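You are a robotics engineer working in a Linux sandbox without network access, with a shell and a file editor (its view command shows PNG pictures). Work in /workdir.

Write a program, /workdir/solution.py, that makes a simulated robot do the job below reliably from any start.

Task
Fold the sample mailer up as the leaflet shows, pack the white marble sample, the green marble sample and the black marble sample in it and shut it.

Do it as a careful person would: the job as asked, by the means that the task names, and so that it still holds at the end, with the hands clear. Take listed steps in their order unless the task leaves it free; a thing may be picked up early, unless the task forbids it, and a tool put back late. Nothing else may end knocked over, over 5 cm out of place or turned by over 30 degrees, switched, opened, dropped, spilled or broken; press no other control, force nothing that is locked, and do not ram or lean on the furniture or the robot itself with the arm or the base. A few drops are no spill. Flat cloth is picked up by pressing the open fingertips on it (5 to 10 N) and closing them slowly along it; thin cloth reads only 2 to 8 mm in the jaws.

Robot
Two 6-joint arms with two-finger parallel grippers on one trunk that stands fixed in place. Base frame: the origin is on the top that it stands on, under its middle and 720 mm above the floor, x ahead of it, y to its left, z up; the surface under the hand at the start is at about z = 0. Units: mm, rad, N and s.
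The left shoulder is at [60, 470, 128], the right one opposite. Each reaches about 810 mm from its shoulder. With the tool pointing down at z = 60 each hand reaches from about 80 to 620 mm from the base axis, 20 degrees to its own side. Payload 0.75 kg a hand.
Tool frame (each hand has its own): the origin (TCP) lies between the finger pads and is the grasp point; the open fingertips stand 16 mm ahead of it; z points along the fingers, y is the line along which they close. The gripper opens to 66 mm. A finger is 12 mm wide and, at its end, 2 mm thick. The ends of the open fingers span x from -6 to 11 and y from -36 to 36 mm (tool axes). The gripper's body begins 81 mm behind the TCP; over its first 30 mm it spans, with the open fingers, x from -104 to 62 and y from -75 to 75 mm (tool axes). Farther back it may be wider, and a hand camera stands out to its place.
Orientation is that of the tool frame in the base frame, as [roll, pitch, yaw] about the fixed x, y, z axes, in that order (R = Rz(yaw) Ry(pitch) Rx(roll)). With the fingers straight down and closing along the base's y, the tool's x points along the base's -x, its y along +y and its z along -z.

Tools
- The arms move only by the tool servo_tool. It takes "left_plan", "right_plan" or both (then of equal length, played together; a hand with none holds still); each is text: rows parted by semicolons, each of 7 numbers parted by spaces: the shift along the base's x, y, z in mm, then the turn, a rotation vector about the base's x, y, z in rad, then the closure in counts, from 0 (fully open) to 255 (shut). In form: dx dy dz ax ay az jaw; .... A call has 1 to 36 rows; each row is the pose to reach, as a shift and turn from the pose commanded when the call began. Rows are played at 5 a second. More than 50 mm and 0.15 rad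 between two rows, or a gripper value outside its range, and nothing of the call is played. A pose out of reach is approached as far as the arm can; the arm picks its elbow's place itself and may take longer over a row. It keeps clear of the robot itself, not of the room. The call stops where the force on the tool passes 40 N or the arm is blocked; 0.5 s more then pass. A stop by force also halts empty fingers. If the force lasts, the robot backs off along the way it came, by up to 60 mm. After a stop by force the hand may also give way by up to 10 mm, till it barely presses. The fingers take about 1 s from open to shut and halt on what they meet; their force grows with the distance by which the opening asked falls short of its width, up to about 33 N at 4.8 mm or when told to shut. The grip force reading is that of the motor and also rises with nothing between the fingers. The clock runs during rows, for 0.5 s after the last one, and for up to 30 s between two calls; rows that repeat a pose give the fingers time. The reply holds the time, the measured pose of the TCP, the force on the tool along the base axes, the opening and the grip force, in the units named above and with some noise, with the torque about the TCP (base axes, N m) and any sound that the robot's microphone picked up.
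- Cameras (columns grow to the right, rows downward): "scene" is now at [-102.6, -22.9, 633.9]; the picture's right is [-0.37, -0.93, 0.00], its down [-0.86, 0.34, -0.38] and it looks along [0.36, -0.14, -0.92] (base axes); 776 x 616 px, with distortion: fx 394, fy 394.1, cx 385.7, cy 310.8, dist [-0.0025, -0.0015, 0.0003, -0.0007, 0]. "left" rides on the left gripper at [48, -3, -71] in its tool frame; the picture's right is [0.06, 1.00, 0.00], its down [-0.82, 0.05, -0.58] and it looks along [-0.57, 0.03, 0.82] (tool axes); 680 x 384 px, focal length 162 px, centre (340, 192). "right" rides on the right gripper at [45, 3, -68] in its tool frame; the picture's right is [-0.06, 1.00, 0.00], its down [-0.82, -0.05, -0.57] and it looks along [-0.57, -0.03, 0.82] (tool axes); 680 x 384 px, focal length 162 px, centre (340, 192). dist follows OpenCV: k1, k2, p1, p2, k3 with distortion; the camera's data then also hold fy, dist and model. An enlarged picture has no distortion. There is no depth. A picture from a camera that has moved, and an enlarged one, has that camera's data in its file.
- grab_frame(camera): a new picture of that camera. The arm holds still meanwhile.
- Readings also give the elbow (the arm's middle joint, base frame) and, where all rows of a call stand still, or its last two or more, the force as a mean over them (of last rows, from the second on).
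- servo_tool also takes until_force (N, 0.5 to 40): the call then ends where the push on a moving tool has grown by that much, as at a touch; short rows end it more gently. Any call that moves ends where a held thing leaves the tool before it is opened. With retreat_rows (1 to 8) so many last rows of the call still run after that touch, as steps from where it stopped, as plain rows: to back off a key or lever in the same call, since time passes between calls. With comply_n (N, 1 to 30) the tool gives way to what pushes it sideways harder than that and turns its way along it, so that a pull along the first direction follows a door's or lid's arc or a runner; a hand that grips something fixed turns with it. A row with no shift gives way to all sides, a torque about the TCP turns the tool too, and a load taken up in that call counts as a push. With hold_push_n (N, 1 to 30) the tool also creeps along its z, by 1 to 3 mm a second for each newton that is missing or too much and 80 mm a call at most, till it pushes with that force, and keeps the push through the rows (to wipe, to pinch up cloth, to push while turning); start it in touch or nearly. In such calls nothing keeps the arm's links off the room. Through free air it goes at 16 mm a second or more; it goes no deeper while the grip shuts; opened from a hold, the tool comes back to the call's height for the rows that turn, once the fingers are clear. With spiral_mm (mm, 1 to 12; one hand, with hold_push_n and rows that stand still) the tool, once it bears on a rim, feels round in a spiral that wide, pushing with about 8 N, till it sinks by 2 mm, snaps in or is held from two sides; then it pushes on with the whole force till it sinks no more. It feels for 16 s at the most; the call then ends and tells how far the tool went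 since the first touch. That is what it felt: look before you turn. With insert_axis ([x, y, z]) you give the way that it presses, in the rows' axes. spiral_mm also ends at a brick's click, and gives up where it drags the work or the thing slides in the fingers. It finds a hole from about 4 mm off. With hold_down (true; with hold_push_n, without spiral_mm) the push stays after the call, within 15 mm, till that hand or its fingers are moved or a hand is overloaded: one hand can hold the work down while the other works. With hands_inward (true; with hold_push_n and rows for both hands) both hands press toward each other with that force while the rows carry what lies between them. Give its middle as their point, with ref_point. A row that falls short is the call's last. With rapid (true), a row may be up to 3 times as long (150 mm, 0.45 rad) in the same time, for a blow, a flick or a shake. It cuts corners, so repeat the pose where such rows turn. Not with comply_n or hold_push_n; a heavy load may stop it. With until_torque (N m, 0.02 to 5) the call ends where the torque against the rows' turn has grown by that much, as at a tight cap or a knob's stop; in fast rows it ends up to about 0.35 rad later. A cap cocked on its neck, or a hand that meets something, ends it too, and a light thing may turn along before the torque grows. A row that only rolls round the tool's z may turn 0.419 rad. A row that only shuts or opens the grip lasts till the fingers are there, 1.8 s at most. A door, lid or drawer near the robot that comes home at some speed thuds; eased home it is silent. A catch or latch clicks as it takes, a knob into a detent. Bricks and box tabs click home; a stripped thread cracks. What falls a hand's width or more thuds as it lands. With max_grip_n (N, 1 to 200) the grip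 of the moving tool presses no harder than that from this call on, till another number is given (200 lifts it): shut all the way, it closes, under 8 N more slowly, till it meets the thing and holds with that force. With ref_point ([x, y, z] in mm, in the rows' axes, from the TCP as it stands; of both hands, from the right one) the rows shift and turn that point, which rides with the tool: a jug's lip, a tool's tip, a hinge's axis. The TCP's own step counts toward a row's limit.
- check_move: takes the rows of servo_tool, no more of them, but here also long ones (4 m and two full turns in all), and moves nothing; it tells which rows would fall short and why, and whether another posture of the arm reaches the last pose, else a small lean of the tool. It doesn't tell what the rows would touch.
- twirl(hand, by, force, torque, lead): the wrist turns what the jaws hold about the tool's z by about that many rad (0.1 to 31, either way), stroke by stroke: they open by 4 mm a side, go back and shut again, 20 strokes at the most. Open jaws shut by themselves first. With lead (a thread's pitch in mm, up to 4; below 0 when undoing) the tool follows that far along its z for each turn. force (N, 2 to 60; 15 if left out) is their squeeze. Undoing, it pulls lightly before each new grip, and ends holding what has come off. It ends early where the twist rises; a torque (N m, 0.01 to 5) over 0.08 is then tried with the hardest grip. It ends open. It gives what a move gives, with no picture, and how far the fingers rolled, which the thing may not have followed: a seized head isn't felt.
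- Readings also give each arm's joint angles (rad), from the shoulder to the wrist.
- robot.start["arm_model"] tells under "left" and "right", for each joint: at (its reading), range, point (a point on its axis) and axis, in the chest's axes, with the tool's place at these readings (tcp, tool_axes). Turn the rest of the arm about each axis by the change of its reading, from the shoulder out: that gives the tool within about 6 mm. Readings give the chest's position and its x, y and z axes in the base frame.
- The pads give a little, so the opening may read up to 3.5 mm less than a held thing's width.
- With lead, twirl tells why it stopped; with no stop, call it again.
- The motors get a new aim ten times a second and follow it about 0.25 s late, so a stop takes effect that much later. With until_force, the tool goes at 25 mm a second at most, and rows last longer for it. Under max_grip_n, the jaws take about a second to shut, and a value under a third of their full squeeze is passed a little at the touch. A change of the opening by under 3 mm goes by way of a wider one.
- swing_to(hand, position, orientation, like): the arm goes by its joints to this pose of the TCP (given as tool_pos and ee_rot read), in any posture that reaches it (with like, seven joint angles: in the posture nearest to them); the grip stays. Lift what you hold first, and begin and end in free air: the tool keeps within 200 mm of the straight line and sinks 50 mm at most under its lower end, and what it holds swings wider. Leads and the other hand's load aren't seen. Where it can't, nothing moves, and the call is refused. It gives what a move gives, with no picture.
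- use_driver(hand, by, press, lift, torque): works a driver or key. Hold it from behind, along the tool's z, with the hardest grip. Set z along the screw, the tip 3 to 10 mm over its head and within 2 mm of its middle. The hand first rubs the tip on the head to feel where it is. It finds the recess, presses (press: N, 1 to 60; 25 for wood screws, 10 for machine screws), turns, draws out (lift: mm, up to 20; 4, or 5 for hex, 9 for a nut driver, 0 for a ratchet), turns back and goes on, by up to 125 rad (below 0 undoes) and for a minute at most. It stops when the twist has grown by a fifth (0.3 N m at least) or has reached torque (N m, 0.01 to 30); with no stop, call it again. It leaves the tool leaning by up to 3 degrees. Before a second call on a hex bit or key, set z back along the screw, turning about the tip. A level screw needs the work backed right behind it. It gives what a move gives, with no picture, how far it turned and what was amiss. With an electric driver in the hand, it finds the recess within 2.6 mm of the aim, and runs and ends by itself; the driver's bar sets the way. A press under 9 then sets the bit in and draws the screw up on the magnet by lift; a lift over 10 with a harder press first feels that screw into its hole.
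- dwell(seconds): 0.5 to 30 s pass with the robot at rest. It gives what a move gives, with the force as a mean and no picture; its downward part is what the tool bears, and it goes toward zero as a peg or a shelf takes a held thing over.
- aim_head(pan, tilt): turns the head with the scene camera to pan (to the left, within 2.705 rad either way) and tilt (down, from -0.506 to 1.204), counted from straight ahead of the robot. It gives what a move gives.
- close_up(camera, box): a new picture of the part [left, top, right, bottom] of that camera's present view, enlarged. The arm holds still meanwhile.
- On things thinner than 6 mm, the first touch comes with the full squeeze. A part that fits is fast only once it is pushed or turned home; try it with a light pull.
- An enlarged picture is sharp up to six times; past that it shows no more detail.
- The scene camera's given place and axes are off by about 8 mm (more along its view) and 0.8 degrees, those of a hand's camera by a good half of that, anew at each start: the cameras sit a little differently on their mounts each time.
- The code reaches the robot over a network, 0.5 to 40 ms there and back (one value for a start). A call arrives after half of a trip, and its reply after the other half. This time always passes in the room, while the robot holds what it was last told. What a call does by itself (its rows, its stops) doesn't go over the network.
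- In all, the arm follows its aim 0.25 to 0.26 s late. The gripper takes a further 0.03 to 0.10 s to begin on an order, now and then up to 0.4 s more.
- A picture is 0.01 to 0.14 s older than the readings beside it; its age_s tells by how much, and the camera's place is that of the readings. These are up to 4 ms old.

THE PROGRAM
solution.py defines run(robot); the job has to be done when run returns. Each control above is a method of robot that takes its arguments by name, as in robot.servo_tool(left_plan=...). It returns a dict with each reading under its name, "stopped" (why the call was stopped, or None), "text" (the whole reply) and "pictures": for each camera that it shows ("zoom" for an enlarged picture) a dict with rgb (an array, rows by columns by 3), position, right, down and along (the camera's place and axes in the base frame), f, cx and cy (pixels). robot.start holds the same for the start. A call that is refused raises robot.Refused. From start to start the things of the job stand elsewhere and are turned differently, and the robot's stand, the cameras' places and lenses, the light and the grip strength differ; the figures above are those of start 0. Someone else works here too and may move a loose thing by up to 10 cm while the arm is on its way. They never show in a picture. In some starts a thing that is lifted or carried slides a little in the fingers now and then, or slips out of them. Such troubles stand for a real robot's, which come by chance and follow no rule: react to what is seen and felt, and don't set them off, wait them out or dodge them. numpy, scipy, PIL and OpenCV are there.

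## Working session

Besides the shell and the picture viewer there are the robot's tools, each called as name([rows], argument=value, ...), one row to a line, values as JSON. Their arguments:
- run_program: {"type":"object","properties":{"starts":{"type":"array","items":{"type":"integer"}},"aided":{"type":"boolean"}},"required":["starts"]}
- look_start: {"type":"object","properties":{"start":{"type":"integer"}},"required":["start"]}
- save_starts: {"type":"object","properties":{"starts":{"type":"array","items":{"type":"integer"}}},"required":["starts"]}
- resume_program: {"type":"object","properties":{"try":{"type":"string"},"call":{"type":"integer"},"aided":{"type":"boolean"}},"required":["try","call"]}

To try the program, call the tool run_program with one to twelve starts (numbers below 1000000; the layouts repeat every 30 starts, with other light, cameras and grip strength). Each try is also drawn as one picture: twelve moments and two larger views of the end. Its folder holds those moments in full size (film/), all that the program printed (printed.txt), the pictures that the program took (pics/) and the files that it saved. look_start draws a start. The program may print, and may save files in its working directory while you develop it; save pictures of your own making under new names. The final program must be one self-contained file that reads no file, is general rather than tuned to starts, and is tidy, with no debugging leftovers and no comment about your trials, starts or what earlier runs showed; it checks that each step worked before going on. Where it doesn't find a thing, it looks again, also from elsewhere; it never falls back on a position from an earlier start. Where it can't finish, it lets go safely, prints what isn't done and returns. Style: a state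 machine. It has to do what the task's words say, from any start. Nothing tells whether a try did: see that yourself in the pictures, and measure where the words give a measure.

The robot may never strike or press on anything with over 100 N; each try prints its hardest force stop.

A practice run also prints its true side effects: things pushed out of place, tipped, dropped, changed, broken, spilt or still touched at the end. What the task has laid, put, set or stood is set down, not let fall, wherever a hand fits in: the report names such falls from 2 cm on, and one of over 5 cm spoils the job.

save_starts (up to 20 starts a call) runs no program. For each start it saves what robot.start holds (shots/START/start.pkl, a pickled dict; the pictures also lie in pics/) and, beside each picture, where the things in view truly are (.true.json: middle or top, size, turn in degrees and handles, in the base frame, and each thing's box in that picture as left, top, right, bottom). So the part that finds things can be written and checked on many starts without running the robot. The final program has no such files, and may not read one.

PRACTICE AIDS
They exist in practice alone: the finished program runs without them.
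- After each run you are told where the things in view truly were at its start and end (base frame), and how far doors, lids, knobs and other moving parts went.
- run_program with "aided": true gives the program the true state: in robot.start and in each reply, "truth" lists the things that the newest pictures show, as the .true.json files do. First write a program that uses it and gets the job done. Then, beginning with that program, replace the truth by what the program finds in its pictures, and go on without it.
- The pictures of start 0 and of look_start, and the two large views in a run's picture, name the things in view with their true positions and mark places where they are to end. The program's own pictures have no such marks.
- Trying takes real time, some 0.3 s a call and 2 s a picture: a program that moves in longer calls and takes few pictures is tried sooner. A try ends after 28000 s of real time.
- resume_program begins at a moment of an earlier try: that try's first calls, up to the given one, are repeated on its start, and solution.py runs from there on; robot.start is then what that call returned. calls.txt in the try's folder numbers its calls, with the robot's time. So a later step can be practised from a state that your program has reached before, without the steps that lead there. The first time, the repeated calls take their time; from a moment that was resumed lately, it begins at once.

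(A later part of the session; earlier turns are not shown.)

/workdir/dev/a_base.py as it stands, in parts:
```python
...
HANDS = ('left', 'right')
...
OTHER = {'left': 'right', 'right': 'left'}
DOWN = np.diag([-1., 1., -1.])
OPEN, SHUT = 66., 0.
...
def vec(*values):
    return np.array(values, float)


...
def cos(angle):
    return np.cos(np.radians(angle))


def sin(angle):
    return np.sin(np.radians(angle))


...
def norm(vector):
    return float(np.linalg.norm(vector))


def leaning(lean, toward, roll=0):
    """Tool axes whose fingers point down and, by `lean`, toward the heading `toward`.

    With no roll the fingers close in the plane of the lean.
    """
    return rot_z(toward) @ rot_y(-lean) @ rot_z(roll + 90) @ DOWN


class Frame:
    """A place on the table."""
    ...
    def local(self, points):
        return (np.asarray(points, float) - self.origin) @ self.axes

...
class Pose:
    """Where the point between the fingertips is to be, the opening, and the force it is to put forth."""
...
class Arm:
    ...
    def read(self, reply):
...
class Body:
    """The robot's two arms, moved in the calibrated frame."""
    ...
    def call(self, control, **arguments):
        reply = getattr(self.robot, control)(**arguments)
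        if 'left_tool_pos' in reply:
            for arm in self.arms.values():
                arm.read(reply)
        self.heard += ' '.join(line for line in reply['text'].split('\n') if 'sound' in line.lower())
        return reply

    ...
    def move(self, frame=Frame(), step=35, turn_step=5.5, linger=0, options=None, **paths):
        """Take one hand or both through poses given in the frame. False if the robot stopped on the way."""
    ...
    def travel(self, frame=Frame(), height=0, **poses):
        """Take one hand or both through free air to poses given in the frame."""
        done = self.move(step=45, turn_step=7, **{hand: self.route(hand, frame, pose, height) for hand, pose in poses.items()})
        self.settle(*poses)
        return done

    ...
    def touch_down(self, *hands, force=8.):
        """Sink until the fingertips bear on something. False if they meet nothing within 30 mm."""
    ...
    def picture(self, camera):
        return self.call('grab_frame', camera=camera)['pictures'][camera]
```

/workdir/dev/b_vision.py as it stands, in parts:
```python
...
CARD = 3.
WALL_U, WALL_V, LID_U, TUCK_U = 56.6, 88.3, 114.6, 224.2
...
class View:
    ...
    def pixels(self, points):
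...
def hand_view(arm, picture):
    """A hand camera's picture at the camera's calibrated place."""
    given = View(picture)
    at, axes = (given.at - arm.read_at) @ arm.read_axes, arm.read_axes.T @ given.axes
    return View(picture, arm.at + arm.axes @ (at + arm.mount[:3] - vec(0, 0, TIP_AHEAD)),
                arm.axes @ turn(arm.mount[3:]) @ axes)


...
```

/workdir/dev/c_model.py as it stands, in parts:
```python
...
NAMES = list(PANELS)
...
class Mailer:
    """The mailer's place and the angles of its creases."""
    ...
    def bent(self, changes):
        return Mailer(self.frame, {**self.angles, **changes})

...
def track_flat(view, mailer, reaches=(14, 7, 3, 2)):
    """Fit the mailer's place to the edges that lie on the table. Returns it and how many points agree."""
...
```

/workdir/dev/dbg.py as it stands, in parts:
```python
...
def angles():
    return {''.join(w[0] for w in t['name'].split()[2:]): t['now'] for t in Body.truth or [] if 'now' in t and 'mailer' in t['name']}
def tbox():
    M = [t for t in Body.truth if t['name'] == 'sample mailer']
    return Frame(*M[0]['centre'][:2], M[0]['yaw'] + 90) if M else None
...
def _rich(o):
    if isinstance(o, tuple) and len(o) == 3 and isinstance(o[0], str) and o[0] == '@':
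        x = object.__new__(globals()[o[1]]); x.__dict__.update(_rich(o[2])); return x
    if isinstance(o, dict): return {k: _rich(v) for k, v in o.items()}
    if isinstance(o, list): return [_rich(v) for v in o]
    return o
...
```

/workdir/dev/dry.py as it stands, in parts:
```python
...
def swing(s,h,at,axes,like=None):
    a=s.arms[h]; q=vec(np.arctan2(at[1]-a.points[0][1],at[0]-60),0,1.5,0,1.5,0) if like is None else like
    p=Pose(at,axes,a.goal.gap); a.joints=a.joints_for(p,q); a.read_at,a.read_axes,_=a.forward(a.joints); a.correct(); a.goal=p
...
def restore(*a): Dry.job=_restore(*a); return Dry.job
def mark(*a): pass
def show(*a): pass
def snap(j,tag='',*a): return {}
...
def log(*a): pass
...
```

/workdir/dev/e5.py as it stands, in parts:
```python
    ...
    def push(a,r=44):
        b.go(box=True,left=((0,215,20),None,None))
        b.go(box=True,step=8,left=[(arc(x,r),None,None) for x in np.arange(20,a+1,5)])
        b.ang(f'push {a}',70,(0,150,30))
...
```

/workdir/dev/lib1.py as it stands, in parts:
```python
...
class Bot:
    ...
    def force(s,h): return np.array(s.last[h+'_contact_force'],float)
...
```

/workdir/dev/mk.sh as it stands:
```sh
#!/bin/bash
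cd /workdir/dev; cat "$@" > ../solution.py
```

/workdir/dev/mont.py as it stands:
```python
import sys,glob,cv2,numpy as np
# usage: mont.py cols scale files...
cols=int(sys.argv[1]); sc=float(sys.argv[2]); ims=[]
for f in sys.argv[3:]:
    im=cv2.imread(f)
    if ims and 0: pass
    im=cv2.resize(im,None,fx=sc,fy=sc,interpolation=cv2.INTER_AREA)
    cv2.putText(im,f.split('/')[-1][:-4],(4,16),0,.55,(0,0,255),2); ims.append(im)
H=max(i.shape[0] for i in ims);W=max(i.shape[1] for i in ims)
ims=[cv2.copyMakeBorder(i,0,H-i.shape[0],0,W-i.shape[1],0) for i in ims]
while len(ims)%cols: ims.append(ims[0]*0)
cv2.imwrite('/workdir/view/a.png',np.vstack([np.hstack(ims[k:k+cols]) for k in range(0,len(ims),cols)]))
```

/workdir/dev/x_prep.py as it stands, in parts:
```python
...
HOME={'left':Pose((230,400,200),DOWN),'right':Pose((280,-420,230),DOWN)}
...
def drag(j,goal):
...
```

```bash
cd /workdir; dev/L 60 220
```

```text
/workdir/runs/024_start29
#216 left 40 20 True z 4.8 [-7.2  6.8 10.9]
#225     [[3, -2, -2], [5, -3, -1], [4, -1, 6], [6, -3, 7], [3, -4, -3]] [-0.2  0.3  0.3]
#236 left 45 66 True z 4.8 [-4.8  5.1 10.1]
#245     [[3, -3, -1], [5, -5, -3], [0, -2, 5], [1, -1, 5], [-1, 2, 6]] [-0.3  0.3 -0.1]
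#258 left 0 0 True z 1.2 [-1.8  9.9 15. ]
#267     [[2, -1, 0], [2, -4, -2], [2, -2, 4], [-1, 0, 7], [-1, 3, 10]] [-0.   0.2 -0.2]
#280 left 25 30 True z 2.1 [-4.2 14.6 23.8]
#289     [[2, 2, 4], [2, -2, 3], [0, 1, 6], [2, -5, 0], [2, -1, 1]] [0.3 0.1 0.3]
#303 left 45 0 True z 3.5 [-1.1  3.5  8.4]
#312     [[-2, 1, 2], [5, -4, -3], [-3, 6, 11], [-2, 4, 9], [-4, 4, 5]] [-0.3  0.1 -0.1]
#323 left 30 0 True z 7.1 [-4.2  5.1 10.2]
#332     [[4, -4, -1], [-2, 3, 7], [-1, 1, 9], [0, 2, 11], [-3, 5, 6]] [-0.4  0.8 -0.1]
#350 right 40 30 True z -0.2 [ -7.7 -17.2  28.5]
#359     [[1, -2, 3], [3, 1, 1], [1, 2, 2], [1, 3, -1], [-4, -10, 12]] [-0.3 -0.8  0.1]
#374 right 50 66 True z -0.1 [ -7.7 -12.6  24.3]
#383     [[0, -4, 4], [3, 2, -1], [4, 1, 1], [3, -1, 4], [-1, -4, 3]] [-0.5 -0.3  0.1]
#398 right 0 0 True z -0.4 [-3.  -2.5 15.7]
#407     [[2, 5, -3], [4, 2, -4], [0, 1, 6], [6, 7, -2], [-2, -2, 4]] [-0.2 -0.1 -0.1]
#419 right 35 0 True z -0.1 [ -8.1 -11.1  17.4]
#428     [[3, 3, -1], [3, 4, -3], [-2, -2, 8], [7, 8, -4], [-3, -4, 6]] [ 0.2 -0.3 -0.1]
#441 right 40 20 True z 1.1 [ -2.9 -14.8  21. ]
#450     [[-1, 0, 2], [-1, 5, -3], [0, 8, -3], [-1, 5, -4], [0, 4, -3]] [-0.1 -0.2 -0. ]
#464 right 20 0 True z 2.5 [-6.  -8.8 14.3]
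#473     [[4, 4, -2], [-1, 1, 6], [-1, 0, 9], [-3, 0, 7], [-2, -1, 5]] [-0.1 -0.2  0.1]
```

```bash
cd /workdir; cat > dev/x_fold.py <<'EOF'
UP=vec(0,0,1)
def hold(j,h,P,axes,gap=SHUT,force=14,z=CARD,over=70):
    b=j.body; a=b.arms[h]; P=vec(*P,z+gap/2*abs(axes[2,1]))
    b.travel(j.box,over,**{h:Pose(P+[0,0,12],axes,gap)}); b.move(j.box,step=5,**{h:Pose(P+[0,0,3])})
    ok=b.touch_down(h,force=6); a.bias[:]=0
    b.move(linger=1,**{h:Pose(a.at,push=(0,0,-force))}); show(b,h,'hold',j.box); return ok
def finger(at,axes,gap):
    """Pose centre that puts the lower finger's inner corner at the point."""
    y=axes[:,1]*np.sign(axes[2,1]); return np.asarray(at,float)+gap/2*y
ABBR={'fw':'front','bw':'back','l':'lid','tf':'tuck'}
for h in HANDS: ABBR.update({h[0]+k:h+' '+v for k,v in dict(fe='front ear',be='back ear',lw='wing',ow='outer',wt='top',iw='inner').items()})
def relook(j,tag='',half=170,at=(20,0,40),guess=None):
    d=snap(j,tag,half,at); v=_rich(pickle.load(open('z%03d.pkl'%Body.n,'rb'))[0])
    if not hasattr(j,'ang'): j.ang=dict.fromkeys(NAMES[1:],0.)
    j.ang.update({ABBR[k]:x for k,x in d.items()}); T=tbox()
    F=Frame(T.x-11.2,T.y+5.4,T.yaw+.4) if T else guess or j.box
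    m,n=track_flat(v,Mailer(F,j.ang))
    j.box=m.frame if n>50 and norm(m.frame.origin-F.origin)<(3 if T else 20) else F
    log('   box %.1f %.1f %.1f n=%d (fit-truth %s %.1f)'%(j.box.x,j.box.y,j.box.yaw,n,(m.frame.origin-F.origin)[:2],m.frame.yaw-F.yaw)); return d
def slide_to(j,goal):
    for it in range(3):
        if norm(j.box.origin-goal.origin)<8 and abs(j.box.yaw-goal.yaw)<3: break
        drag(j,goal); relook(j,'slid',220,(60,0,0),goal)
class Crease:
    def __init__(s,at,toward):
        s.at,s.toward,s.inward=vec(*at,CARD/2),toward,vec(cos(toward),sin(toward),0)
    def out(s,t): return -s.inward*cos(t)+UP*sin(t)
    def on(s,t): return s.inward*sin(t)+UP*cos(t)
    def point(s,r,t,off=0): return s.at+r*s.out(t)-off*s.on(t)
def lift_edge(j,h,c,L,upto,R,gap=30,N=8,T=3,steps=None,over=60):
    b=j.body; a=b.arms[h]
    b.travel(j.box,over,**{h:Pose(finger(c.point(L+10,0)+12*UP,R,gap),R,gap)}); b.move(j.box,step=5,**{h:Pose(finger(c.point(L+10,0)+2*UP,R,gap))})
    b.touch_down(h,force=5); a.bias[:]=0; dz=a.at[2]-finger(c.at,R,gap)[2]
    def P(r,t,N=0,T=0): return Pose(finger(c.point(r,t),R,gap)+dz*UP,R,gap,push=-N*c.out(t)+T*c.on(t))
    b.move(j.box,step=3,**{h:[P(L+10,0,0,-4),P(L,0,2,-4),P(L,0,N+2,-4)]},linger=1); show(b,h,'edge dz %.1f'%dz,j.box)
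    t0=0
    for t in steps or [upto]:
        b.move(j.box,step=4,**{h:[P(L,x,N*np.interp(x,(25,50),(1,.6)),T*np.interp(x,(0,12,25,40),(0,1,1,.3))) for x in np.linspace(t0,t,2+int((t-t0)/6))[1:]]}); t0=t
        if steps: show(b,h,t,j.box); log('      hold',b.arms[OTHER[h]].force,b.arms[OTHER[h]].at); snap(j,'',70,c.point(L/2,0))
    b.move(j.box,step=6,**{h:[P(L,upto),P(L+12,upto)]})
def unhold(j,h,up=25):
    b=j.body; a=b.arms[h]; b.move(**{h:[Pose(a.goal.at),Pose(a.goal.at+[0,0,6]),Pose(a.goal.at+[0,0,10]-up*vec(*a.axes[:2,2],0)/max(norm(a.axes[:2,2]),.2))]})
def note(*a): log(*a)
def expect(j,**k):
    if not hasattr(j,'mailer'): j.mailer=Mailer(j.box)
    j.mailer=Mailer(j.box,j.mailer.angles).bent({ABBR[n]:v for n,v in k.items()})
def home(j,*hs,over=120): j.body.travel(height=over,**{h:HOME[h] for h in hs})
EOF
cat > dev/e11.py <<'EOF'
def run(robot):
    j=restore(robot,'021','A'); b=j.body; expect(j); h='left'
    for k in HANDS: b.swing(k,HOME[k].at,DOWN)
    hold(j,'right',(170,-20),leaning(35,45,180))
    tuck=Crease((TUCK_U,0),180); back=Crease((WALL_U,0),180)
    lift_edge(j,h,tuck,51.1,80,leaning(25,180),steps=[12,30,55,80])
    expect(j,tf=40); b.move(j.box,left=Pose((300,0,70))); unhold(j,'right'); d=snap(j,'tuck',200,(60,0,40)); t=d.get('tf',40)
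    hold(j,'right',(-20,-40),leaning(30,90,90),OPEN)
    R=leaning(90-t,180)
    b.travel(j.box,60,left=Pose(tuck.point(65,t),R,30)); b.move(j.box,step=8,left=Pose(tuck.point(28,t))); b.move(left=Pose(gap=0),linger=2); show(b,h,'grip',j.box); snap(j,'',90,(230,0,20))
    def P(w):
        f=max(t,w); return Pose(back.point(TUCK_U-WALL_U,w)+28*tuck.out(f),leaning(90-f,180),0,push=2*back.out(w)+back.on(w))
    w0=0
    for w in (10,20,35,55,75,95):
        b.move(j.box,step=12,left=[P(x) for x in np.linspace(w0,w,4)[1:]]); w0=w; expect(j,bw=w,tf=max(t-w,0)); show(b,h,w,j.box); snap(j,'hold %s'%b.arms['right'].force,150,(100,0,60))
    mark(j,'b95')
    b.move(left=Pose(gap=40),linger=2); b.move(left=Pose(b.arms[h].goal.at+[0,0,50])); snap(j,'free',150,(100,0,60)); b.call('dwell',seconds=5); snap(j,'free',150,(100,0,60)); mark(j,'b95f')
EOF
dev/mk.sh a_base.py b_vision.py c_model.py dbg.py x_prep.py x_fold.py e11.py; python3 dev/dry.py
```

```text
   l [219.   0.  60.] q456 [ 0.4  1.3 -0.3] hand 24
   l [222.  -0.  72.] q456 [ 0.4  1.3 -0.3] hand 24
   l [246.  -0.  19.] q456 [ 0.8  1.5 -0.7] fing:tuck -1
   l [243.  -0.  49.] q456 [ 0.8  1.5 -0.6] fing:tuck -0
   l [236.   0.  77.] q456 [ 0.8  1.5 -0.6] fing:tuck -1
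   l [215.   0. 116.] q456 [ 0.8  1.6 -0.5] fing:tuck -0
   l [169.  -0. 162.] q456 [ 0.6  1.5 -0.2] fing:tuck -1
   l [107.  -0. 190.] q456 [0.3 1.6 0.1] fing:tuck -1
   l [ 40.  -0. 196.] q456 [-0.1  1.8  0.4] fing:tuck -1
   l [ 40.  -0. 246.] q456 [-0.1  2.   0.4] j5 lim 0.17
```

resume_program(try="021_start29", call=201, aided=true)

```text
start 29: the program ran to its end; ended at 366 s after 56 calls; force stops 3, the hardest at 53 N; side effects: mailer is still touched; picture: runs/025_start29/film.png
truly, at the start (base frame, mm): sample mailer middle [56.0, -273.0, 2.0], turned -98.0 degrees; marble sample middle [264.0, -22.0, 8.0], turned -92.0 degrees; sample mailer inside top [60.0, -274.0, 3.0], turned -98.0 degrees; marble sample middle [400.0, -10.0, 8.0], turned -176.0 degrees; marble sample middle [221.0, 112.0, 8.0], turned -149.0 degrees; tumbler barrel middle [415.0, 425.0, 50.0], turned -90.0 degrees; thumb nut middle [395.0, 315.0, 8.0], turned 90.0 degrees; barrel lid middle [295.0, 315.0, 13.0], turned -90.0 degrees; tumbler frame middle [365.0, 663.0, 48.0], turned -90.0 degrees; leaflet middle [628.0, 640.0, 133.0], turned -90.0 degrees; sample mailer tuck flap middle [303.0, -308.0, 2.0], turned to -0.0 degrees (shut 90.0, open 0.0); leaflet middle [510.0, -277.0, 133.0], turned -85.0 degrees; sample mailer right lid wing middle [211.0, -394.0, 2.0], turned to 0.0 degrees (shut 90.0, open 0.0); sample mailer lid middle [223.0, -297.0, 2.0], turned to -0.0 degrees (shut 90.0, open 0.0); sample mailer right back ear middle [124.0, -394.0, 2.0], turned to 0.0 degrees (shut 90.0, open 0.0); sample mailer back wall middle [140.0, -285.0, 2.0], turned to -0.0 degrees (shut 90.0, open 0.0)
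truly, at the end (base frame, mm): sample mailer middle [187.0, -22.0, 2.0], turned -51.0 degrees; marble sample middle [93.0, 268.0, 8.0], turned -91.0 degrees; sample mailer inside top [190.0, -19.0, 3.0], turned -51.0 degrees; marble sample middle [152.0, 277.0, 8.0], turned 90.0 degrees; marble sample middle [33.0, 275.0, 8.0], turned 90.0 degrees; sample mailer right outer wall middle [261.0, -113.0, 2.0], turned to 0.0 degrees (shut 90.0, open 0.0); sample mailer front wall middle [121.0, -75.0, 2.0], turned to 0.0 degrees (shut 90.0, open 0.0); sample mailer right front ear middle [191.0, -160.0, 2.0], turned to 0.0 degrees (shut 90.0, open 0.0); sample mailer right wall top middle [281.0, -139.0, 2.0], turned to -0.2 degrees (shut 90.0, open 0.0); sample mailer back wall middle [254.0, 32.0, 2.0], turned to -0.0 degrees (shut 90.0, open 0.0); sample mailer right back ear middle [322.0, -54.0, 2.0], turned to 0.4 degrees (shut 90.0, open 0.0); sample mailer right inner wall middle [301.0, -163.0, 2.0], turned to 0.2 degrees (shut 90.0, open 0.0); sample mailer left outer wall middle [113.0, 69.0, 2.0], turned to 0.0 degrees (shut 90.0, open 0.0); sample mailer left front ear middle [53.0, 11.0, 2.0], turned to 0.3 degrees (shut 90.0, open 0.0); sample mailer left back ear middle [184.0, 116.0, 2.0], turned to 0.2 degrees (shut 90.0, open 0.0); sample mailer lid middle [319.0, 85.0, 2.0], turned to 0.0 degrees (shut 90.0, open 0.0)
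truly, parts that move: sample mailer tuck flap turns from 90 (shut) to 0 (open) degrees: -0 at the start, -0 to 1.1 on the way, 1.1 at the end; sample mailer right lid wing turns from 90 (shut) to 0 (open) degrees: 0 at the start, 0 to 0.3 on the way, 0.3 at the end; sample mailer lid turns from 90 (shut) to 0 (open) degrees: -0 at the start, -0 to -0 on the way, 0 at the end; sample mailer right back ear turns from 90 (shut) to 0 (open) degrees: 0 at the start, 0 to 0.4 on the way, 0.4 at the end; sample mailer back wall turns from 90 (shut) to 0 (open) degrees: -0 at the start, -0 to -0 on the way, -0 at the end; sample mailer left lid wing turns from 90 (shut) to 0 (open) degrees: 0.2 at the start, 0.2 to 0.2 on the way, 0.2 at the end; sample mailer left back ear turns from 90 (shut) to 0 (open) degrees: 0.2 at the start, 0.2 to 0.2 on the way, 0.2 at the end; sample mailer right inner wall turns from 90 (shut) to 0 (open) degrees: 0.2 at the start, 0.2 to 0.2 on the way, 0.2 at the end
```

```bash
cd /workdir; dev/L 60 160
```

```text
/workdir/runs/025_start29
#211 hold r aim [170.  -20.2   3.6] err [-0.1 -0.2 -0.4] F [-5.9 -1.8 24. ] gap 0.0
#217 edge dz 2.2 l aim [261.7  -0.   10.1] err [-0.3  0.6  0.4] F [12.8 -5.1  2.7] gap 31.8
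#218 12 l aim [260.6   0.   20.7] err [-34.6  -1.9   3. ] F [-0.3 -0.4 -0.7] gap 30.5
#218       hold [-1.3 -3.7 22.9] [319.6  75.9   3.2]
#219  [(187.0, -22.0, 2.0, 39.0, 0)] tf=1
#220 30 l aim [254.9   0.   35.6] err [-27.9  -0.1  -0.4] F [ 0.1 -0.6 -0.9] gap 30.5
#220       hold [-0.8 -2.8 22.3] [319.6  76.    3.2]
#221  [(187.0, -22.0, 2.0, 39.0, 0)] tf=1
#222 55 l aim [239.9  -0.   51.9] err [-10.7   1.9  -4.3] F [ 0.4 -1.4 -1.3] gap 30.5
#222       hold [-1.2 -2.9 22.1] [319.6  76.    3.2]
#223  [(187.0, -22.0, 2.0, 39.0, 0)] tf=1
#224 80 l aim [219.5  -0.   60.4] err [-4.5  3.8 -8.2] F [ 0.4 -3.7 -0.8] gap 30.5
#224       hold [-1.5 -2.5 22.4] [319.7  76.    3.2]
#225  [(187.0, -22.0, 2.0, 39.0, 0)] tf=1
#229 tuck [(187.0, -22.0, 2.0, 39.0, 0)] tf=1
#236 hold r aim [-20.7 -40.4   3.4] err [ 0.   0.  -0.2] F [ 2.4 -0.1 25.4] gap 65.9
#237 !! stopped in row 13 (left hand): the force on the tool passed its limit at 40 N (the readings are from after the stop); the commanded pose is now the meas
#238 !! stopped in row 8 (left hand): the force on the tool passed its limit at 45 N (the readings are from after the stop); the commanded pose is now the measu
#239 grip l aim [301.6   0.4  77.6] err [-0.1 -0.2  0. ] F [ 2.4 -1.7 -0.2] gap 0.1
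#240  [(187.0, -22.0, 2.0, 39.0, 0)] tf=1
#241 !! stopped in row 8 (left hand): the force on the tool passed its limit at 53 N (the readings are from after the stop); the commanded pose is now the measu
#241 10 l aim [299.1  -1.8  74.7] err [0. 0. 0.] F [-0.6  1.5  0.4] gap 0.1
#242 hold [ 0.2 -1.3  1.3] [(187.0, -22.0, 2.0, 39.0, 0)] tf=1
#243 20 l aim [240.4   0.   68.4] err [ 7.5 -2.8 12.2] F [ 1.8 -3.5 -1.4] gap 0.1
#244 hold [ 0.4 -0.7  0.5] [(187.0, -22.0, 2.0, 39.0, 0)] tf=1
#245 35 l aim [216.8  -0.  113.7] err [ 4.7 -2.4 10.9] F [ 0.1 -1.5 -1.6] gap 0.1
#246 hold [ 0.  -0.5  0.2] [(187.0, -22.0, 2.0, 39.0, 0)] tf=1
#247 55 l aim [168.8   0.  161.7] err [ 1.7 -2.9 15.2] F [ 0.  -0.3 -1.5] gap 0.1
#248 hold [ 0.1 -0.4  1.3] [(187.0, -22.0, 2.0, 39.0, 0)] 
#249 75 l aim [107.2  -0.  190.4] err [-1.9 -3.  14.3] F [ 0.8  3.3 -1.9] gap 0.1
#250 hold [-0.5 -0.6 -0.5] [(187.0, -22.0, 2.0, 39.0, 0)] 
#251 95 l aim [ 39.6  -0.  196.4] err [-4.1 -0.2 11.7] F [ 2.5  5.4 -1.7] gap 0.1
#252 hold [-0.3 -0.2  0. ] [(187.0, -22.0, 2.0, 39.0, 0)] 
#252 MARK b95
#255 free [(187.0, -22.0, 2.0, 39.0, 0)] 
#257 free [(187.0, -22.0, 2.0, 39.0, 0)] 
#257 MARK b95f
```

```bash
cd /workdir; cut -c1-170 runs/022*/log.txt | head -40; tail -22 runs/022*/solution.py | head -12 | cut -c1-220; python3 dev/mont.py 2 0.8 runs/025*/z219.png runs/022*/z214.png; grep -l "lift\|edge" runs/0*/log.txt runs/0*/printed.txt
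```

```text
#208 hold r aim [180.   10.    4.4] err [-1.4 -1.2 -1.2] F [-1.5 -0.7 26. ] gap 0.0
#209 !! left hand out of reach, approached as far as the arm can: row 13 (row 13: joint 6 at its end (1 is at the shoulder); short by 27.0 mm and 0.017 rad)
#210 !! left hand out of reach, approached as far as the arm can: row 3 (row 3: joint 6 at its end (1 is at the shoulder); short by 5.0 mm and 0.0 rad)
#210 edge l aim [183.  124.   37.2] err [0. 0. 0.] F [ 0.3 -0.6 -0.2] gap 30.5
#211 !! left hand out of reach, approached as far as the arm can: row 2 (row 2: joint 6 at its end (1 is at the shoulder); short by 5.0 mm and 0.0 rad)
#211 6 l aim [181.  121.6  36.6] err [0. 0. 0.] F [0.5 2.2 0. ] gap 30.5
#211       hold [-0.2  0.  26.3] [307.8 104.    3.2]
#212  [(187.0, -22.0, 2.0, 39.0, 0)] 
#213 !! left hand out of reach, approached as far as the arm can: row 2 (row 2: joint 6 at its end (1 is at the shoulder); short by 5.0 mm and 0.017 rad)
#213 15 l aim [181.6 118.5  35.9] err [0. 0. 0.] F [ 0.2  1.7 -0.5] gap 30.5
#213       hold [ 0.2 -0.2 26.4] [307.8 104.    3.2]
#214  [(187.0, -22.0, 2.0, 39.0, 0)] 
#215 !! left hand out of reach, approached as far as the arm can: row 3 (row 3: joint 6 at its end (1 is at the shoulder); short by 4.0 mm and 0.017 rad)
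#215 30 l aim [183.4 103.1  43.6] err [0. 0. 0.] F [-0.2  2.4  0.4] gap 30.5
#215       hold [-0.3  0.7 25.5] [307.8 104.    3.2]
#216  [(187.0, -22.0, 2.0, 39.0, 0)] 
#217 45 l aim [182.  100.6  46.3] err [ 1.8 -9.8  8. ] F [-0.3  0.4 -0.3] gap 30.5
#217       hold [-0.3  0.  25.9] [307.8 104.    3.2]
#218  [(187.0, -22.0, 2.0, 39.0, 0)] 
#219 62 l aim [182.   88.8  55. ] err [ 2.8 -7.6  3.9] F [0.2 2.8 0.2] gap 30.5
#219       hold [-0.8  1.9 25.5] [307.8 104.    3.2]
#220  [(187.0, -22.0, 2.0, 39.0, 0)] 
#223 wing [(187.0, -22.0, 2.0, 39.0, 0)] 
#223    box 175.8 -16.3 39.5 n=213 (fit-truth [-0.9 -0.1] 0.3)
#223 MARK wing
#227 hold r aim [-30.  -10.    4.8] err [-2.7 -0.1 -2.2] F [ 4.5  2.5 16.2] gap 0.0
#228 !! left hand out of reach, approached as far as the arm can: row 3 (row 3: joint 6 at its end (1 is at the shoulder); short by 17.0 mm and 0.017 rad)
#229 !! left hand out of reach, approached as far as the arm can: row 1 (row 1: joint 6 at its end (1 is at the shoulder); short by 8.0 mm and 0.017 rad)
#229 0 l aim [183.2  99.   59.1] err [0. 0. 0.] F [ 0.4 -0.2  0.9] gap 0.0
#229       hold [ 2.5  4.7 17.5] [157.  -44.9   2.5]
#230  [(187.0, -22.0, 2.0, 39.0, 0)] 
#231 !! left hand out of reach, approached as far as the arm can: row 1 (row 1: joint 6 at its end (1 is at the shoulder); short by 7.0 mm and 0.017 rad)
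#231 1 l aim [183.2 100.1  56.6] err [0. 0. 0.] F [ 0.8  0.6 -0.6] gap 0.0
#231       hold [ 2.4  4.9 18.2] [156.9 -45.    2.5]
#232  [(187.0, -22.0, 2.0, 39.0, 0)] 
#233 !! left hand out of reach, approached as far as the arm can: row 1 (row 1: joint 6 at its end (1 is at the shoulder); short by 7.0 mm and 0.017 rad)
#233 2 l aim [183.1 100.5  55.3] err [0. 0. 0.] F [0.5 1.  0.6] gap 0.0
#233       hold [ 2.4  5.4 18.2] [156.8 -45.    2.5]
#234  [(187.0, -22.0, 2.0, 39.0, 0)] 
#235 !! left hand out of reach, approached as far as the arm can: row 1 (row 1: joint 6 at its end (1 is at the shoulder); short by 6.0 mm and 0.017 rad)
    b.travel(j.box,60,**{h:Pose(P(L+9,0).at+[0,0,8],R,gap)})
    b.move(j.box,step=3,**{h:[P(L+9,0,0,-3),P(L,0,0,-3),P(L,0,N,-3)]},linger=1); show(b,h,'edge',j.box)
    t0=0
    for t in steps or [upto]:
        b.move(j.box,step=4,**{h:[P(L,x,N,T*min(1,x/12+.01)) for x in np.linspace(t0,t,2+int((t-t0)/8))[1:]]}); t0=t
        if dbg: show(b,h,t,j.box); log('      hold',b.arms[OTHER[h]].force,b.arms[OTHER[h]].at); snap(j,'',70,H-L/2*d)
    b.move(j.box,step=6,**{h:[P(L,upto),P(L+12,upto)]})
def unhold(j,h,up=25):
    b=j.body; a=b.arms[h]; b.move(**{h:[Pose(a.goal.at),Pose(a.goal.at+[0,0,6]),Pose(a.goal.at+[0,0,6]-up*a.axes[:,2])]})
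def run(robot):
    j=restore(robot,'021','A'); b=j.body
    for h in HANDS: b.swing(h,HOME[h].at,DOWN)
runs/021_start29/log.txt
runs/022_start29/log.txt
runs/023_start29/log.txt
runs/025_start29/log.txt
```

View /workdir/view/a.png

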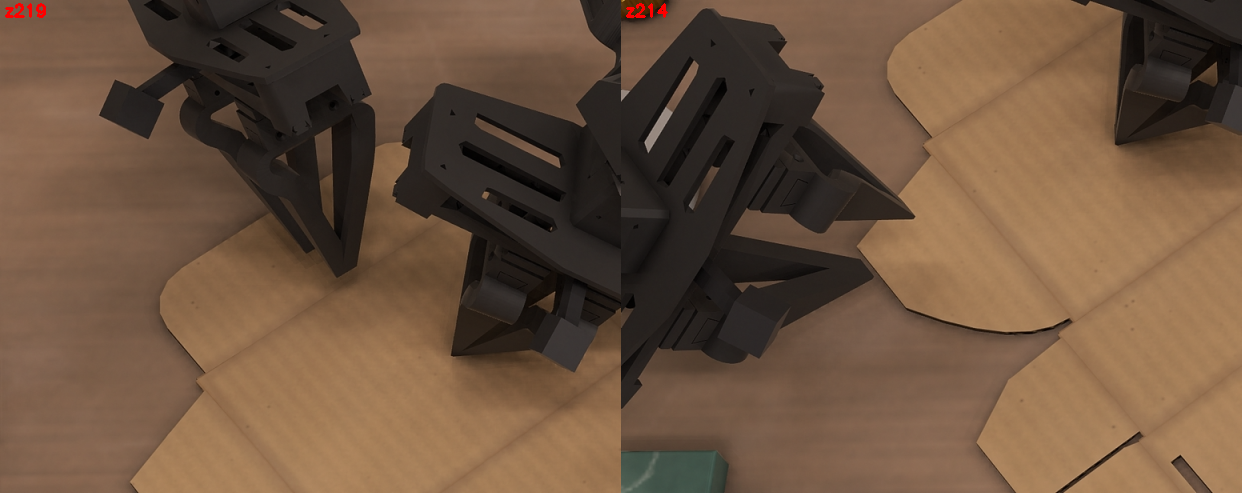

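```bash
cd /workdir; cut -c1-170 runs/021*/log.txt | tail -45; tail -24 runs/021*/solution.py | cut -c1-240
```

```text
#137 l[ 5.6  0.1 10.7] r[-8.  -5.1 17.5]
#143 slid [(151.0, -12.0, 2.0, -4.0, 0)] 
#143    box 139.7 -6.7 -3.6 n=323 (fit-truth [-1.  -0.5] 0.2)
#143 grips {'left': (0, 182, 0), 'right': (178, -100, 0)}
#150 l[ 5.1  0.  11.2] r[-4.8 -9.4 15. ]
#151 l[ 5.2  0.8 10.2] r[-2.5 -9.7 16.3]
#157 slid [(146.0, -15.0, 2.0, 4.0, 0)] 
#157    box 134.5 -9.4 4.7 n=306 (fit-truth [-1.2 -0.2] 0.5)
#157 grips {'left': (195, 50, 0), 'right': (0, -182, 0)}
#165 l[ 1.6 -7.1 10.3] r[-9.1 -3.  17.2]
#166 !! stopped in row 3 (right hand): the force on the tool passed its limit at 40 N (the readings are from after the stop); the commanded pose is now the measured one
#172 slid [(159.0, -10.0, 2.0, 14.0, 0)] 
#172    box 146.8 -4.6 14.7 n=284 (fit-truth [-1.9 -0.4] 0.5)
#172 grips {'left': (85, 112, 0), 'right': (-85, -112, 0)}
#180 l[ 5.9 -0.3 12.6] r[-4.7  2.3 10.4]
#181 l[ 6.7  1.6 12.4] r[-8.7 -1.3 16.6]
#182 l[ 6.2  6.6 15.8] r[-9.  -3.1 16.5]
#188 slid [(185.0, -21.0, 2.0, 35.0, 0)] 
#188    box 173.4 -15.4 35.1 n=268 (fit-truth [-1.3 -0.2] -0.1)
#188 grips {'left': (250, -40, 0), 'right': (0, -182, 0)}
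#195 l[ 4.1 -4.7  8.6] r[-7.8 -4.  14.2]
#201 slid [(187.0, -22.0, 2.0, 39.0, 0)] 
#201    box 175.6 -16.5 39.5 n=256 (fit-truth [-1.1 -0.3] 0.3)
#201 MARK A
#205 hold r aim [-30.  -20.    4.8] err [-3.1 -1.5 -2.1] F [ 6.6  5.8 19.3] gap 0.0
#206 held [(187.0, -22.0, 2.0, 39.0, 0)] 
#206    box 175.6 -16.8 39.6 n=204 (fit-truth [-1.1 -0.6] 0.4)
#209 [ 0.5  0.7  1.4  0.7  1.5 -0.6]
#210 edge l aim [261.5   0.   15.8] err [0.  0.6 3.6] F [ 6.  -1.1  1. ] gap 40.9
#211  [(187.0, -22.0, 2.0, 39.0, 0)] 
#212 1.5 l aim [261.4   0.   21.6] err [0.1 1.  2.9] F [ 5.3 -0.2 -2.1] gap 40.5
#213  [(187.0, -22.0, 2.0, 39.0, 0)] bw=1 l=1
#214 3 l aim [261.2   0.   27.3] err [-0.3  1.   2.7] F [ 4.6  0.6 -1.8] gap 40.5
#215  [(187.0, -23.0, 2.0, 39.0, 0)] bw=2 l=2
#216 6 l aim [260.3   0.   38.7] err [-0.5  0.6  2.8] F [ 5.2  1.6 -1.7] gap 40.8
#217  [(187.0, -23.0, 2.0, 39.0, 0)] bw=3 l=4 tf=1
#218 12 l aim [256.7   0.   61.4] err [-0.8  0.5  2.4] F [ 4.2  1.2 -0.7] gap 40.5
#219  [(187.0, -23.0, 2.0, 39.0, 0)] bw=6 l=7 tf=2
#220 20 l aim [248.3   0.   90.7] err [-2.   0.6  3.3] F [ 4.1 -1.  -0.7] gap 40.5
#221  [(187.0, -23.0, 2.0, 39.0, 0)] bw=11 l=11 tf=4
#222 30 l aim [232.1   0.  125.3] err [-4.1  0.7  2.4] F [ 3.8 -0.7 -1.2] gap 40.4
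#223  [(187.0, -23.0, 2.0, 39.0, 0)] bw=14 l=20 tf=5
#224 !! stopped in row 3 (right hand): the force on the tool passed its limit at 40 N (the readings are from after the stop); the commanded pose is now the measured one
#224 40 l aim [221.9   1.2 133.9] err [0. 0. 0.] F [-1.3  3.4  0.1] gap 40.3
#225  [(187.0, -23.0, 2.0, 39.0, 0)] l=3
ABBR={'fw':'front','bw':'back','l':'lid','tf':'tuck'}
for h in HANDS: ABBR.update({h[0]+k:h+' '+v for k,v in dict(fe='front ear',be='back ear',lw='wing',ow='outer',wt='top',iw='inner').items()})
def relook(j,tag='',half=170,at=(20,0,40),guess=None):
    d=snap(j,tag,half,at); v=_rich(pickle.load(open('z%03d.pkl'%Body.n,'rb'))[0])
    if not hasattr(j,'ang'): j.ang=dict.fromkeys(NAMES[1:],0.)
    j.ang.update({ABBR[k]:x for k,x in d.items()}); T=tbox()
    F=Frame(T.x-10.3,T.y+5.8,T.yaw+.2) if T else guess or j.box
    m,n=track_flat(v,Mailer(F,j.ang))
    j.box=m.frame if n>50 and norm(m.frame.origin-F.origin)<(3 if T else 20) else F
    log('   box %.1f %.1f %.1f n=%d (fit-truth %s %.1f)'%(j.box.x,j.box.y,j.box.yaw,n,(m.frame.origin-F.origin)[:2],m.frame.yaw-F.yaw)); return d
def slide_to(j,goal):
    for it in range(3):
        if norm(j.box.origin-goal.origin)<8 and abs(j.box.yaw-goal.yaw)<3: break
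        drag(j,goal); relook(j,'slid',220,(60,0,0),goal)
def run(robot):
    j=restore(robot,'018','cal'); b=j.body
    slide_to(j,Frame(130,-10,5)); slide_to(j,Frame(175,-20,40)); mark(j,'A')
    hold(j,'right',(-30,-20),leaning(45,60,180),18)
    h='left'; R=leaning(45,180,0); relook(j,'held',200,(60,0,40))
    def P(r,t,N=0,T=0): return Pose(finger((WALL_U+r*cos(t),0,1.7+r*sin(t)),R,40),R,40,push=(-N*cos(t)-T*sin(t),0,-N*sin(t)+T*cos(t)))
    b.travel(j.box,70,left=Pose(finger((287,0,8),R,40),R,40)); log(b.arms[h].joints)
    b.move(j.box,step=3,left=[P(229,0,0,-2),P(219,0,0,-2),P(219,0,4,-2)],linger=1); show(b,h,'edge',j.box); snap(j,'',50,(260,0,10))
    for t in (1.5,3,6,12,20,30,40):
        b.move(j.box,step=6,left=P(219,t,4,1)); show(b,h,t,j.box); snap(j,'',70 if t<5 else 150,(200,0,10) if t<5 else (100,0,40))
```

```bash
cd /workdir; cat > dev/e12.py <<'EOF'
def tips(j,h,name):
    b=j.body; a=b.arms[h]; v=hand_view(a,b.picture(h)); c=v.pixels(a.at); w=45
    p=b.call('close_up',camera=h,box=[int(c[0]-w),int(c[1]-w*384/680),int(c[0]+w),int(c[1]+w*384/680)])['pictures']['zoom']
    im=(255*(p['rgb']/255.)**.6).astype(np.uint8); cv2.imwrite(name+'.png',im[:,:,::-1])
def run(robot):
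    j=restore(robot,'021','A'); b=j.body; expect(j); h='left'; a=b.arms[h]
    for k in HANDS: b.swing(k,HOME[k].at,DOWN)
    b.travel(j.box,60,left=Pose((180,60,25),leaning(0,180),12)); tips(j,h,'tip1'); b.move(left=Pose(gap=0),linger=2); tips(j,h,'tip2'); b.travel(j.box,60,left=Pose((300,0,60),leaning(30,180),30))
    hold(j,'right',(150,-20),leaning(35,45,180)); c=Crease((TUCK_U,0),180); L=51.1
    for lean,gap,N in ((25,30,5),(35,30,5),(45,30,5),(52,66,5),(45,0,5),(10,40,5),(45,30,9),(52,66,9)):
        R=leaning(lean,180)
        b.travel(j.box,25,**{h:Pose(finger(c.point(L+10,0)+12*UP,R,gap),R,gap)}); b.move(j.box,step=5,**{h:Pose(finger(c.point(L+10,0)+2*UP,R,gap))})
        b.touch_down(h,force=5); a.bias[:]=0; dz=a.at[2]-finger(c.at,R,gap)[2]
        def P(r,z,N=0,T=0): return Pose(finger(c.point(r,0),R,gap)+(dz+z)*UP,R,gap,push=(-N,0,T))
        b.move(j.box,step=3,**{h:[P(L+10,0,0,-4),P(L,0,2,-4),P(L,0,N,-4)]},linger=1); p0=a.at.copy(); show(b,h,'lean %d gap %d N %d dz %.1f'%(lean,gap,N,dz),j.box)
        o=[]
        for z,T in((0,-2),(0,0),(1.5,0),(3,.5),(5,1),(7,1.5),(9,2)):
            b.move(j.box,**{h:P(L,z,N,T)}); b.picture('scene'); d=(a.at-p0)@j.box.axes; o.append('%s F%s %.1f'%(d,(a.force@j.box.axes).round().astype(int),angles().get('tf',-9)))
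            if d[0]<-6: break
        for x in o: log('      ',x)
        b.move(j.box,**{h:[P(L+12,10)]})
EOF
dev/mk.sh a_base.py b_vision.py c_model.py dbg.py x_prep.py x_fold.py e12.py
```

```text
(no output)
```

resume_program(try="021_start29", call=201, aided=true)

```text
start 29: the program ran to its end; ended at 418 s after 163 calls; force stops 0; side effects: mailer lid is still touched; picture: runs/026_start29/film.png
truly, at the start (base frame, mm): sample mailer middle [56.0, -273.0, 2.0], turned -98.0 degrees; marble sample middle [264.0, -22.0, 8.0], turned -92.0 degrees; sample mailer inside top [60.0, -274.0, 3.0], turned -98.0 degrees; marble sample middle [400.0, -10.0, 8.0], turned -176.0 degrees; marble sample middle [221.0, 112.0, 8.0], turned -149.0 degrees; tumbler barrel middle [415.0, 425.0, 50.0], turned -90.0 degrees; thumb nut middle [395.0, 315.0, 8.0], turned 90.0 degrees; barrel lid middle [295.0, 315.0, 13.0], turned -90.0 degrees; tumbler frame middle [365.0, 663.0, 48.0], turned -90.0 degrees; leaflet middle [628.0, 640.0, 133.0], turned -90.0 degrees; sample mailer tuck flap middle [303.0, -308.0, 2.0], turned to -0.0 degrees (shut 90.0, open 0.0); leaflet middle [510.0, -277.0, 133.0], turned -85.0 degrees; sample mailer right lid wing middle [211.0, -394.0, 2.0], turned to 0.0 degrees (shut 90.0, open 0.0); sample mailer lid middle [223.0, -297.0, 2.0], turned to -0.0 degrees (shut 90.0, open 0.0); sample mailer right back ear middle [124.0, -394.0, 2.0], turned to 0.0 degrees (shut 90.0, open 0.0); sample mailer back wall middle [140.0, -285.0, 2.0], turned to -0.0 degrees (shut 90.0, open 0.0)
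truly, at the end (base frame, mm): sample mailer middle [184.0, -28.0, 2.0], turned -51.0 degrees; marble sample middle [93.0, 268.0, 8.0], turned -91.0 degrees; sample mailer inside top [188.0, -25.0, 3.0], turned -51.0 degrees; marble sample middle [152.0, 277.0, 8.0], turned 90.0 degrees; marble sample middle [33.0, 275.0, 8.0], turned 90.0 degrees; sample mailer lid middle [316.0, 79.0, 2.0], turned to 0.1 degrees (shut 90.0, open 0.0); sample mailer tuck flap middle [378.0, 130.0, 2.0], turned to 0.0 degrees (shut 90.0, open 0.0); sample mailer back wall middle [251.0, 26.0, 2.0], turned to -0.1 degrees (shut 90.0, open 0.0); sample mailer right lid wing middle [379.0, 3.0, 2.0], turned to 0.4 degrees (shut 90.0, open 0.0); sample mailer right back ear middle [319.0, -60.0, 2.0], turned to 0.4 degrees (shut 90.0, open 0.0); sample mailer left lid wing middle [254.0, 156.0, 2.0], turned to 0.2 degrees (shut 90.0, open 0.0); sample mailer left back ear middle [180.0, 110.0, 2.0], turned to 0.2 degrees (shut 90.0, open 0.0); thumb nut middle [395.0, 315.0, 8.0], turned 90.0 degrees; sample mailer right outer wall middle [259.0, -119.0, 2.0], turned to 0.0 degrees (shut 90.0, open 0.0); sample mailer right wall top middle [279.0, -144.0, 2.0], turned to -0.2 degrees (shut 90.0, open 0.0); barrel lid middle [295.0, 315.0, 13.0], turned -90.0 degrees
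truly, parts that move: sample mailer tuck flap turns from 90 (shut) to 0 (open) degrees: -0 at the start, -0 to 9.9 on the way, 0 at the end; sample mailer right lid wing turns from 90 (shut) to 0 (open) degrees: 0 at the start, 0 to 0.4 on the way, 0.4 at the end; sample mailer lid turns from 90 (shut) to 0 (open) degrees: -0 at the start, -0 to 0.1 on the way, 0.1 at the end; sample mailer right back ear turns from 90 (shut) to 0 (open) degrees: 0 at the start, 0 to 0.4 on the way, 0.4 at the end; sample mailer back wall turns from 90 (shut) to 0 (open) degrees: -0 at the start, -0.1 to -0 on the way, -0.1 at the end; sample mailer left lid wing turns from 90 (shut) to 0 (open) degrees: 0.2 at the start, 0.2 to 0.2 on the way, 0.2 at the end; sample mailer left back ear turns from 90 (shut) to 0 (open) degrees: 0.2 at the start, 0.2 to 0.2 on the way, 0.2 at the end; sample mailer right inner wall turns from 90 (shut) to 0 (open) degrees: 0.2 at the start, 0.2 to 0.2 on the way, 0.2 at the end
```

```bash
cd /workdir; dev/L 80 120; python3 dev/mont.py 2 1 runs/026*/tip1.png runs/026*/tip2.png
```

```text
/workdir/runs/026_start29
#220 hold r aim [149.4 -20.4   3.7] err [-2.7 -2.3 -0.4] F [ 6.   3.3 11.3] gap 0.0
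#224 lean 25 gap 30 N 5 dz 2.3 l aim [261.7  -0.   10.2] err [-2.9  1.9  0.2] F [ 5.2 -1.3 -1. ] gap 30.6
#232        [ 0.   0.  -0.1] F[4 5 5] 0.1
#232        [ 0.  -2.1  0. ] F[4 1 4] 0.1
#232        [-0.9 -2.7  2.7] F[ 1 -1 -2] -0.0
#232        [-11.9  -3.2   4.8] F[ 0 -3 -1] 0.0
#238 lean 35 gap 30 N 5 dz 3.0 l aim [263.    0.   13.1] err [-3.8  1.3  0. ] F [ 5.9 -2.4 -0.2] gap 30.5
#246        [ 0.1 -2.6  0.1] F[4 4 5] 0.1
#246        [-0.1 -2.6  0.4] F[ 5 -3 -2] 0.1
#246        [-0.2 -2.   0.5] F[ 5 -4 -2] 0.1
#246        [-7.3 -2.6  3.8] F[ 2 -3 -2] 0.0
#252 lean 45 gap 30 N 5 dz 3.2 l aim [264.7  -0.   15.3] err [-3.4  0.5  0.3] F [ 6.9 -3.   3.9] gap 30.3
#266        [-0.   0.1  0.1] F[3 3 5] 0.0
#266        [-0.   0.1  0.1] F[4 5 3] 0.0
#266        [ 0.1 -0.8  0.6] F[ 3  0 -2] 0.3
#266        [-0.2 -1.2  2.3] F[ 5 -1 -3] 1.9
#266        [-0.3 -0.9  4.8] F[ 3 -1 -3] 4.8
#266        [-0.9 -0.8  6.6] F[ 4 -1 -3] 6.3
#266        [-10.7  -2.   12. ] F[ 0 -1 -2] 0.3
#271 lean 52 gap 66 N 5 dz 3.5 l aim [255.   0.  31.] err [-3.9  1.3  0.2] F [ 6.5 -3.8  3.1] gap 66.2
#283        [0.1 0.2 0.1] F[3 3 4] 0.3
#283        [0.3 0.1 0.3] F[3 5 0] 0.3
#283        [ 0.6 -2.2  1.5] F[ 4 -2 -2] 1.1
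#283        [ 0.1 -2.1  3.2] F[ 5 -6 -3] 2.3
#283        [-0.4 -1.5  5.9] F[ 1  0 -2] 0.7
#283        [-9.5 -1.7  9. ] F[ 0 -2 -2] 0.7
#290 lean 45 gap 0 N 5 dz 2.8 l aim [275.3  -0.    4.3] err [-3.   1.4 -0.2] F [ 6.2 -2.   2.4] gap 0.0
#304        [-0.   0.1 -0.1] F[5 5 6] 0.7
#304        [ 0.   0.1 -0. ] F[3 6 3] 0.7
#304        [ 0.1 -0.4  0.1] F[ 3  0 -2] 0.7
#304        [-0.1 -0.8  1.6] F[3 0 1] 1.8
#304        [-0.4 -0.9  4.5] F[ 4 -1 -3] 5.0
#304        [-0.5 -0.9  6.9] F[ 5 -1 -3] 6.9
#304        [-10.6  -4.2  12.1] F[ 1  0 -1] 0.3
#312 lean 10 gap 40 N 5 dz 1.2 l aim [255.6   0.    6.2] err [-4.5  1.   0.5] F [ 4.1 -3.7  3.6] gap 40.8
#322        [ 0.1  0.1 -0.2] F[3 5 5] 0.2
#322        [ 0.   0.1 -0.2] F[3 5 3] 0.2
#322        [-0.1  0.1 -0.1] F[2 4 0] 0.2
#322        [-0.2 -0.   0.5] F[ 3  1 -2] 0.8
#322        [-9.2 -2.7  5.9] F[ 1  0 -2] 1.4
#329 lean 45 gap 30 N 9 dz 3.1 l aim [264.7  -0.   15.2] err [-5.   2.1  0.7] F [10.4 -3.5  2.9] gap 30.8
#343        [ 0.1  0.3 -0.2] F[9 5 5] 1.3
#343        [ 0.1  0.2 -0.1] F[7 4 4] 1.3
#343        [-0.1  0.1  0.2] F[ 8  2 -2] 1.3
#343        [ 0.2 -0.7  1.4] F[ 6  2 -2] 2.6
#343        [-0.1 -1.9  4. ] F[ 7  1 -3] 4.9
#343        [-0.3 -2.   6.1] F[ 6  0 -2] 7.1
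#343        [-1.  -1.8  8.6] F[ 7 -1 -3] 9.9
#349 lean 52 gap 66 N 9 dz 3.4 l aim [255.    0.   30.9] err [-5.   1.3  0.4] F [ 9.1 -1.3  0.6] gap 65.8
#363        [ 0.1 -0.  -0.1] F[9 4 6] -0.0
#363        [ 0.1 -0.1 -0. ] F[8 6 5] -0.0
#363        [ 0.1 -0.3  0.2] F[ 9  1 -1] 0.1
#363        [-0.1 -1.4  2.7] F[ 8  0 -1] 2.7
#363        [-0.2 -1.4  4.3] F[ 6  0 -3] 4.7
#363        [-0.5 -1.6  6.6] F[ 8  0 -4] 7.1
#363        [-0.6 -1.3  8.8] F[ 7  0 -2] 9.6
```

View /workdir/view/a.png

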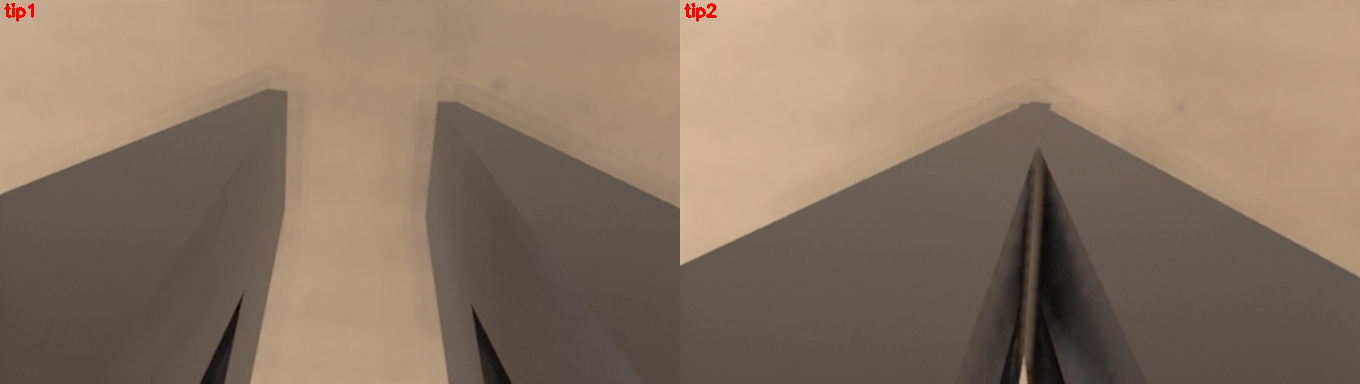

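```bash
cd /workdir; python3 - <<'EOF'
s=open('dev/x_fold.py').read()
s=s.replace("def hold(j,h,P,axes,gap=SHUT,force=14,z=CARD,over=70):","def hold(j,h,P,axes,gap=SHUT,force=14,z=CARD,over=70):")
a=s.index('def lift_edge'); b=s.index('def unhold')
s=s[:a]+'''def lift_edge(j,h,c,L,upto,R,N=12,T=3,steps=None,over=60,brace=.5):
    b=j.body; a=b.arms[h]; o=b.arms[OTHER[h]]; held=j.box.local(o.goal.at); down=o.goal.push[2]*UP
    b.travel(j.box,over,**{h:Pose(c.point(L+10,0)+14*UP,R,SHUT)}); b.move(j.box,step=5,**{h:Pose(c.point(L+10,0)+2*UP)})
    b.touch_down(h,force=5); a.bias[:]=0; dz=a.at[2]-c.at[2]
    def go(seq,**k):
        return b.move(j.box,**{h:[Pose(c.point(r,t)+dz*UP,push=-n*c.out(t)+x*c.on(t)) for r,t,n,x in seq],OTHER[h]:[Pose(held,push=down-brace*n*cos(t)*c.inward) for r,t,n,x in seq]},**k)
    go([(L+10,0,0,-4),(L,0,2,-4),(L,0,N,-4),(L,0,N,-2)],step=3,linger=1); show(b,h,'edge dz %.1f'%dz,j.box)
    t0=0
    for t in steps or [upto]:
        go([(L,x,N*np.interp(x,(25,45),(1,.45)),T*np.interp(x,(0,14,25,40),(0,1,1,.3))) for x in np.linspace(t0,t,2+int((t-t0)/(3 if t<30 else 6)))[1:]],step=4); t0=t
        if steps: show(b,h,t,j.box); log('      hold',o.force@j.box.axes,j.box.local(o.at)); snap(j,'',70,c.point(L/2,0))
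    go([(L,upto,0,0),(L+12,upto,0,0)],step=6)
'''+s[b:]
open('dev/x_fold.py','w').write(s)
s=open('dev/e11.py').read()
s=s.replace("hold(j,'right',(170,-20),leaning(35,45,180))","hold(j,'right',(160,-20),leaning(35,45,180),force=18)").replace("leaning(25,180),steps=[12,30,55,80]","leaning(45,180),steps=[12,24,50,80]").replace("t=d.get('tf',40)","t=d.get('tf',40); assert t>20; mark(j,'tuck')")
open('dev/e11.py','w').write(s)
EOF
dev/mk.sh a_base.py b_vision.py c_model.py dbg.py x_prep.py x_fold.py e11.py; python3 dev/dry.py | grep -v fing:tuck
```

```text
   l [ 40.  -0. 246.] q456 [-0.1  2.   0.4] j5 lim 0.17
```

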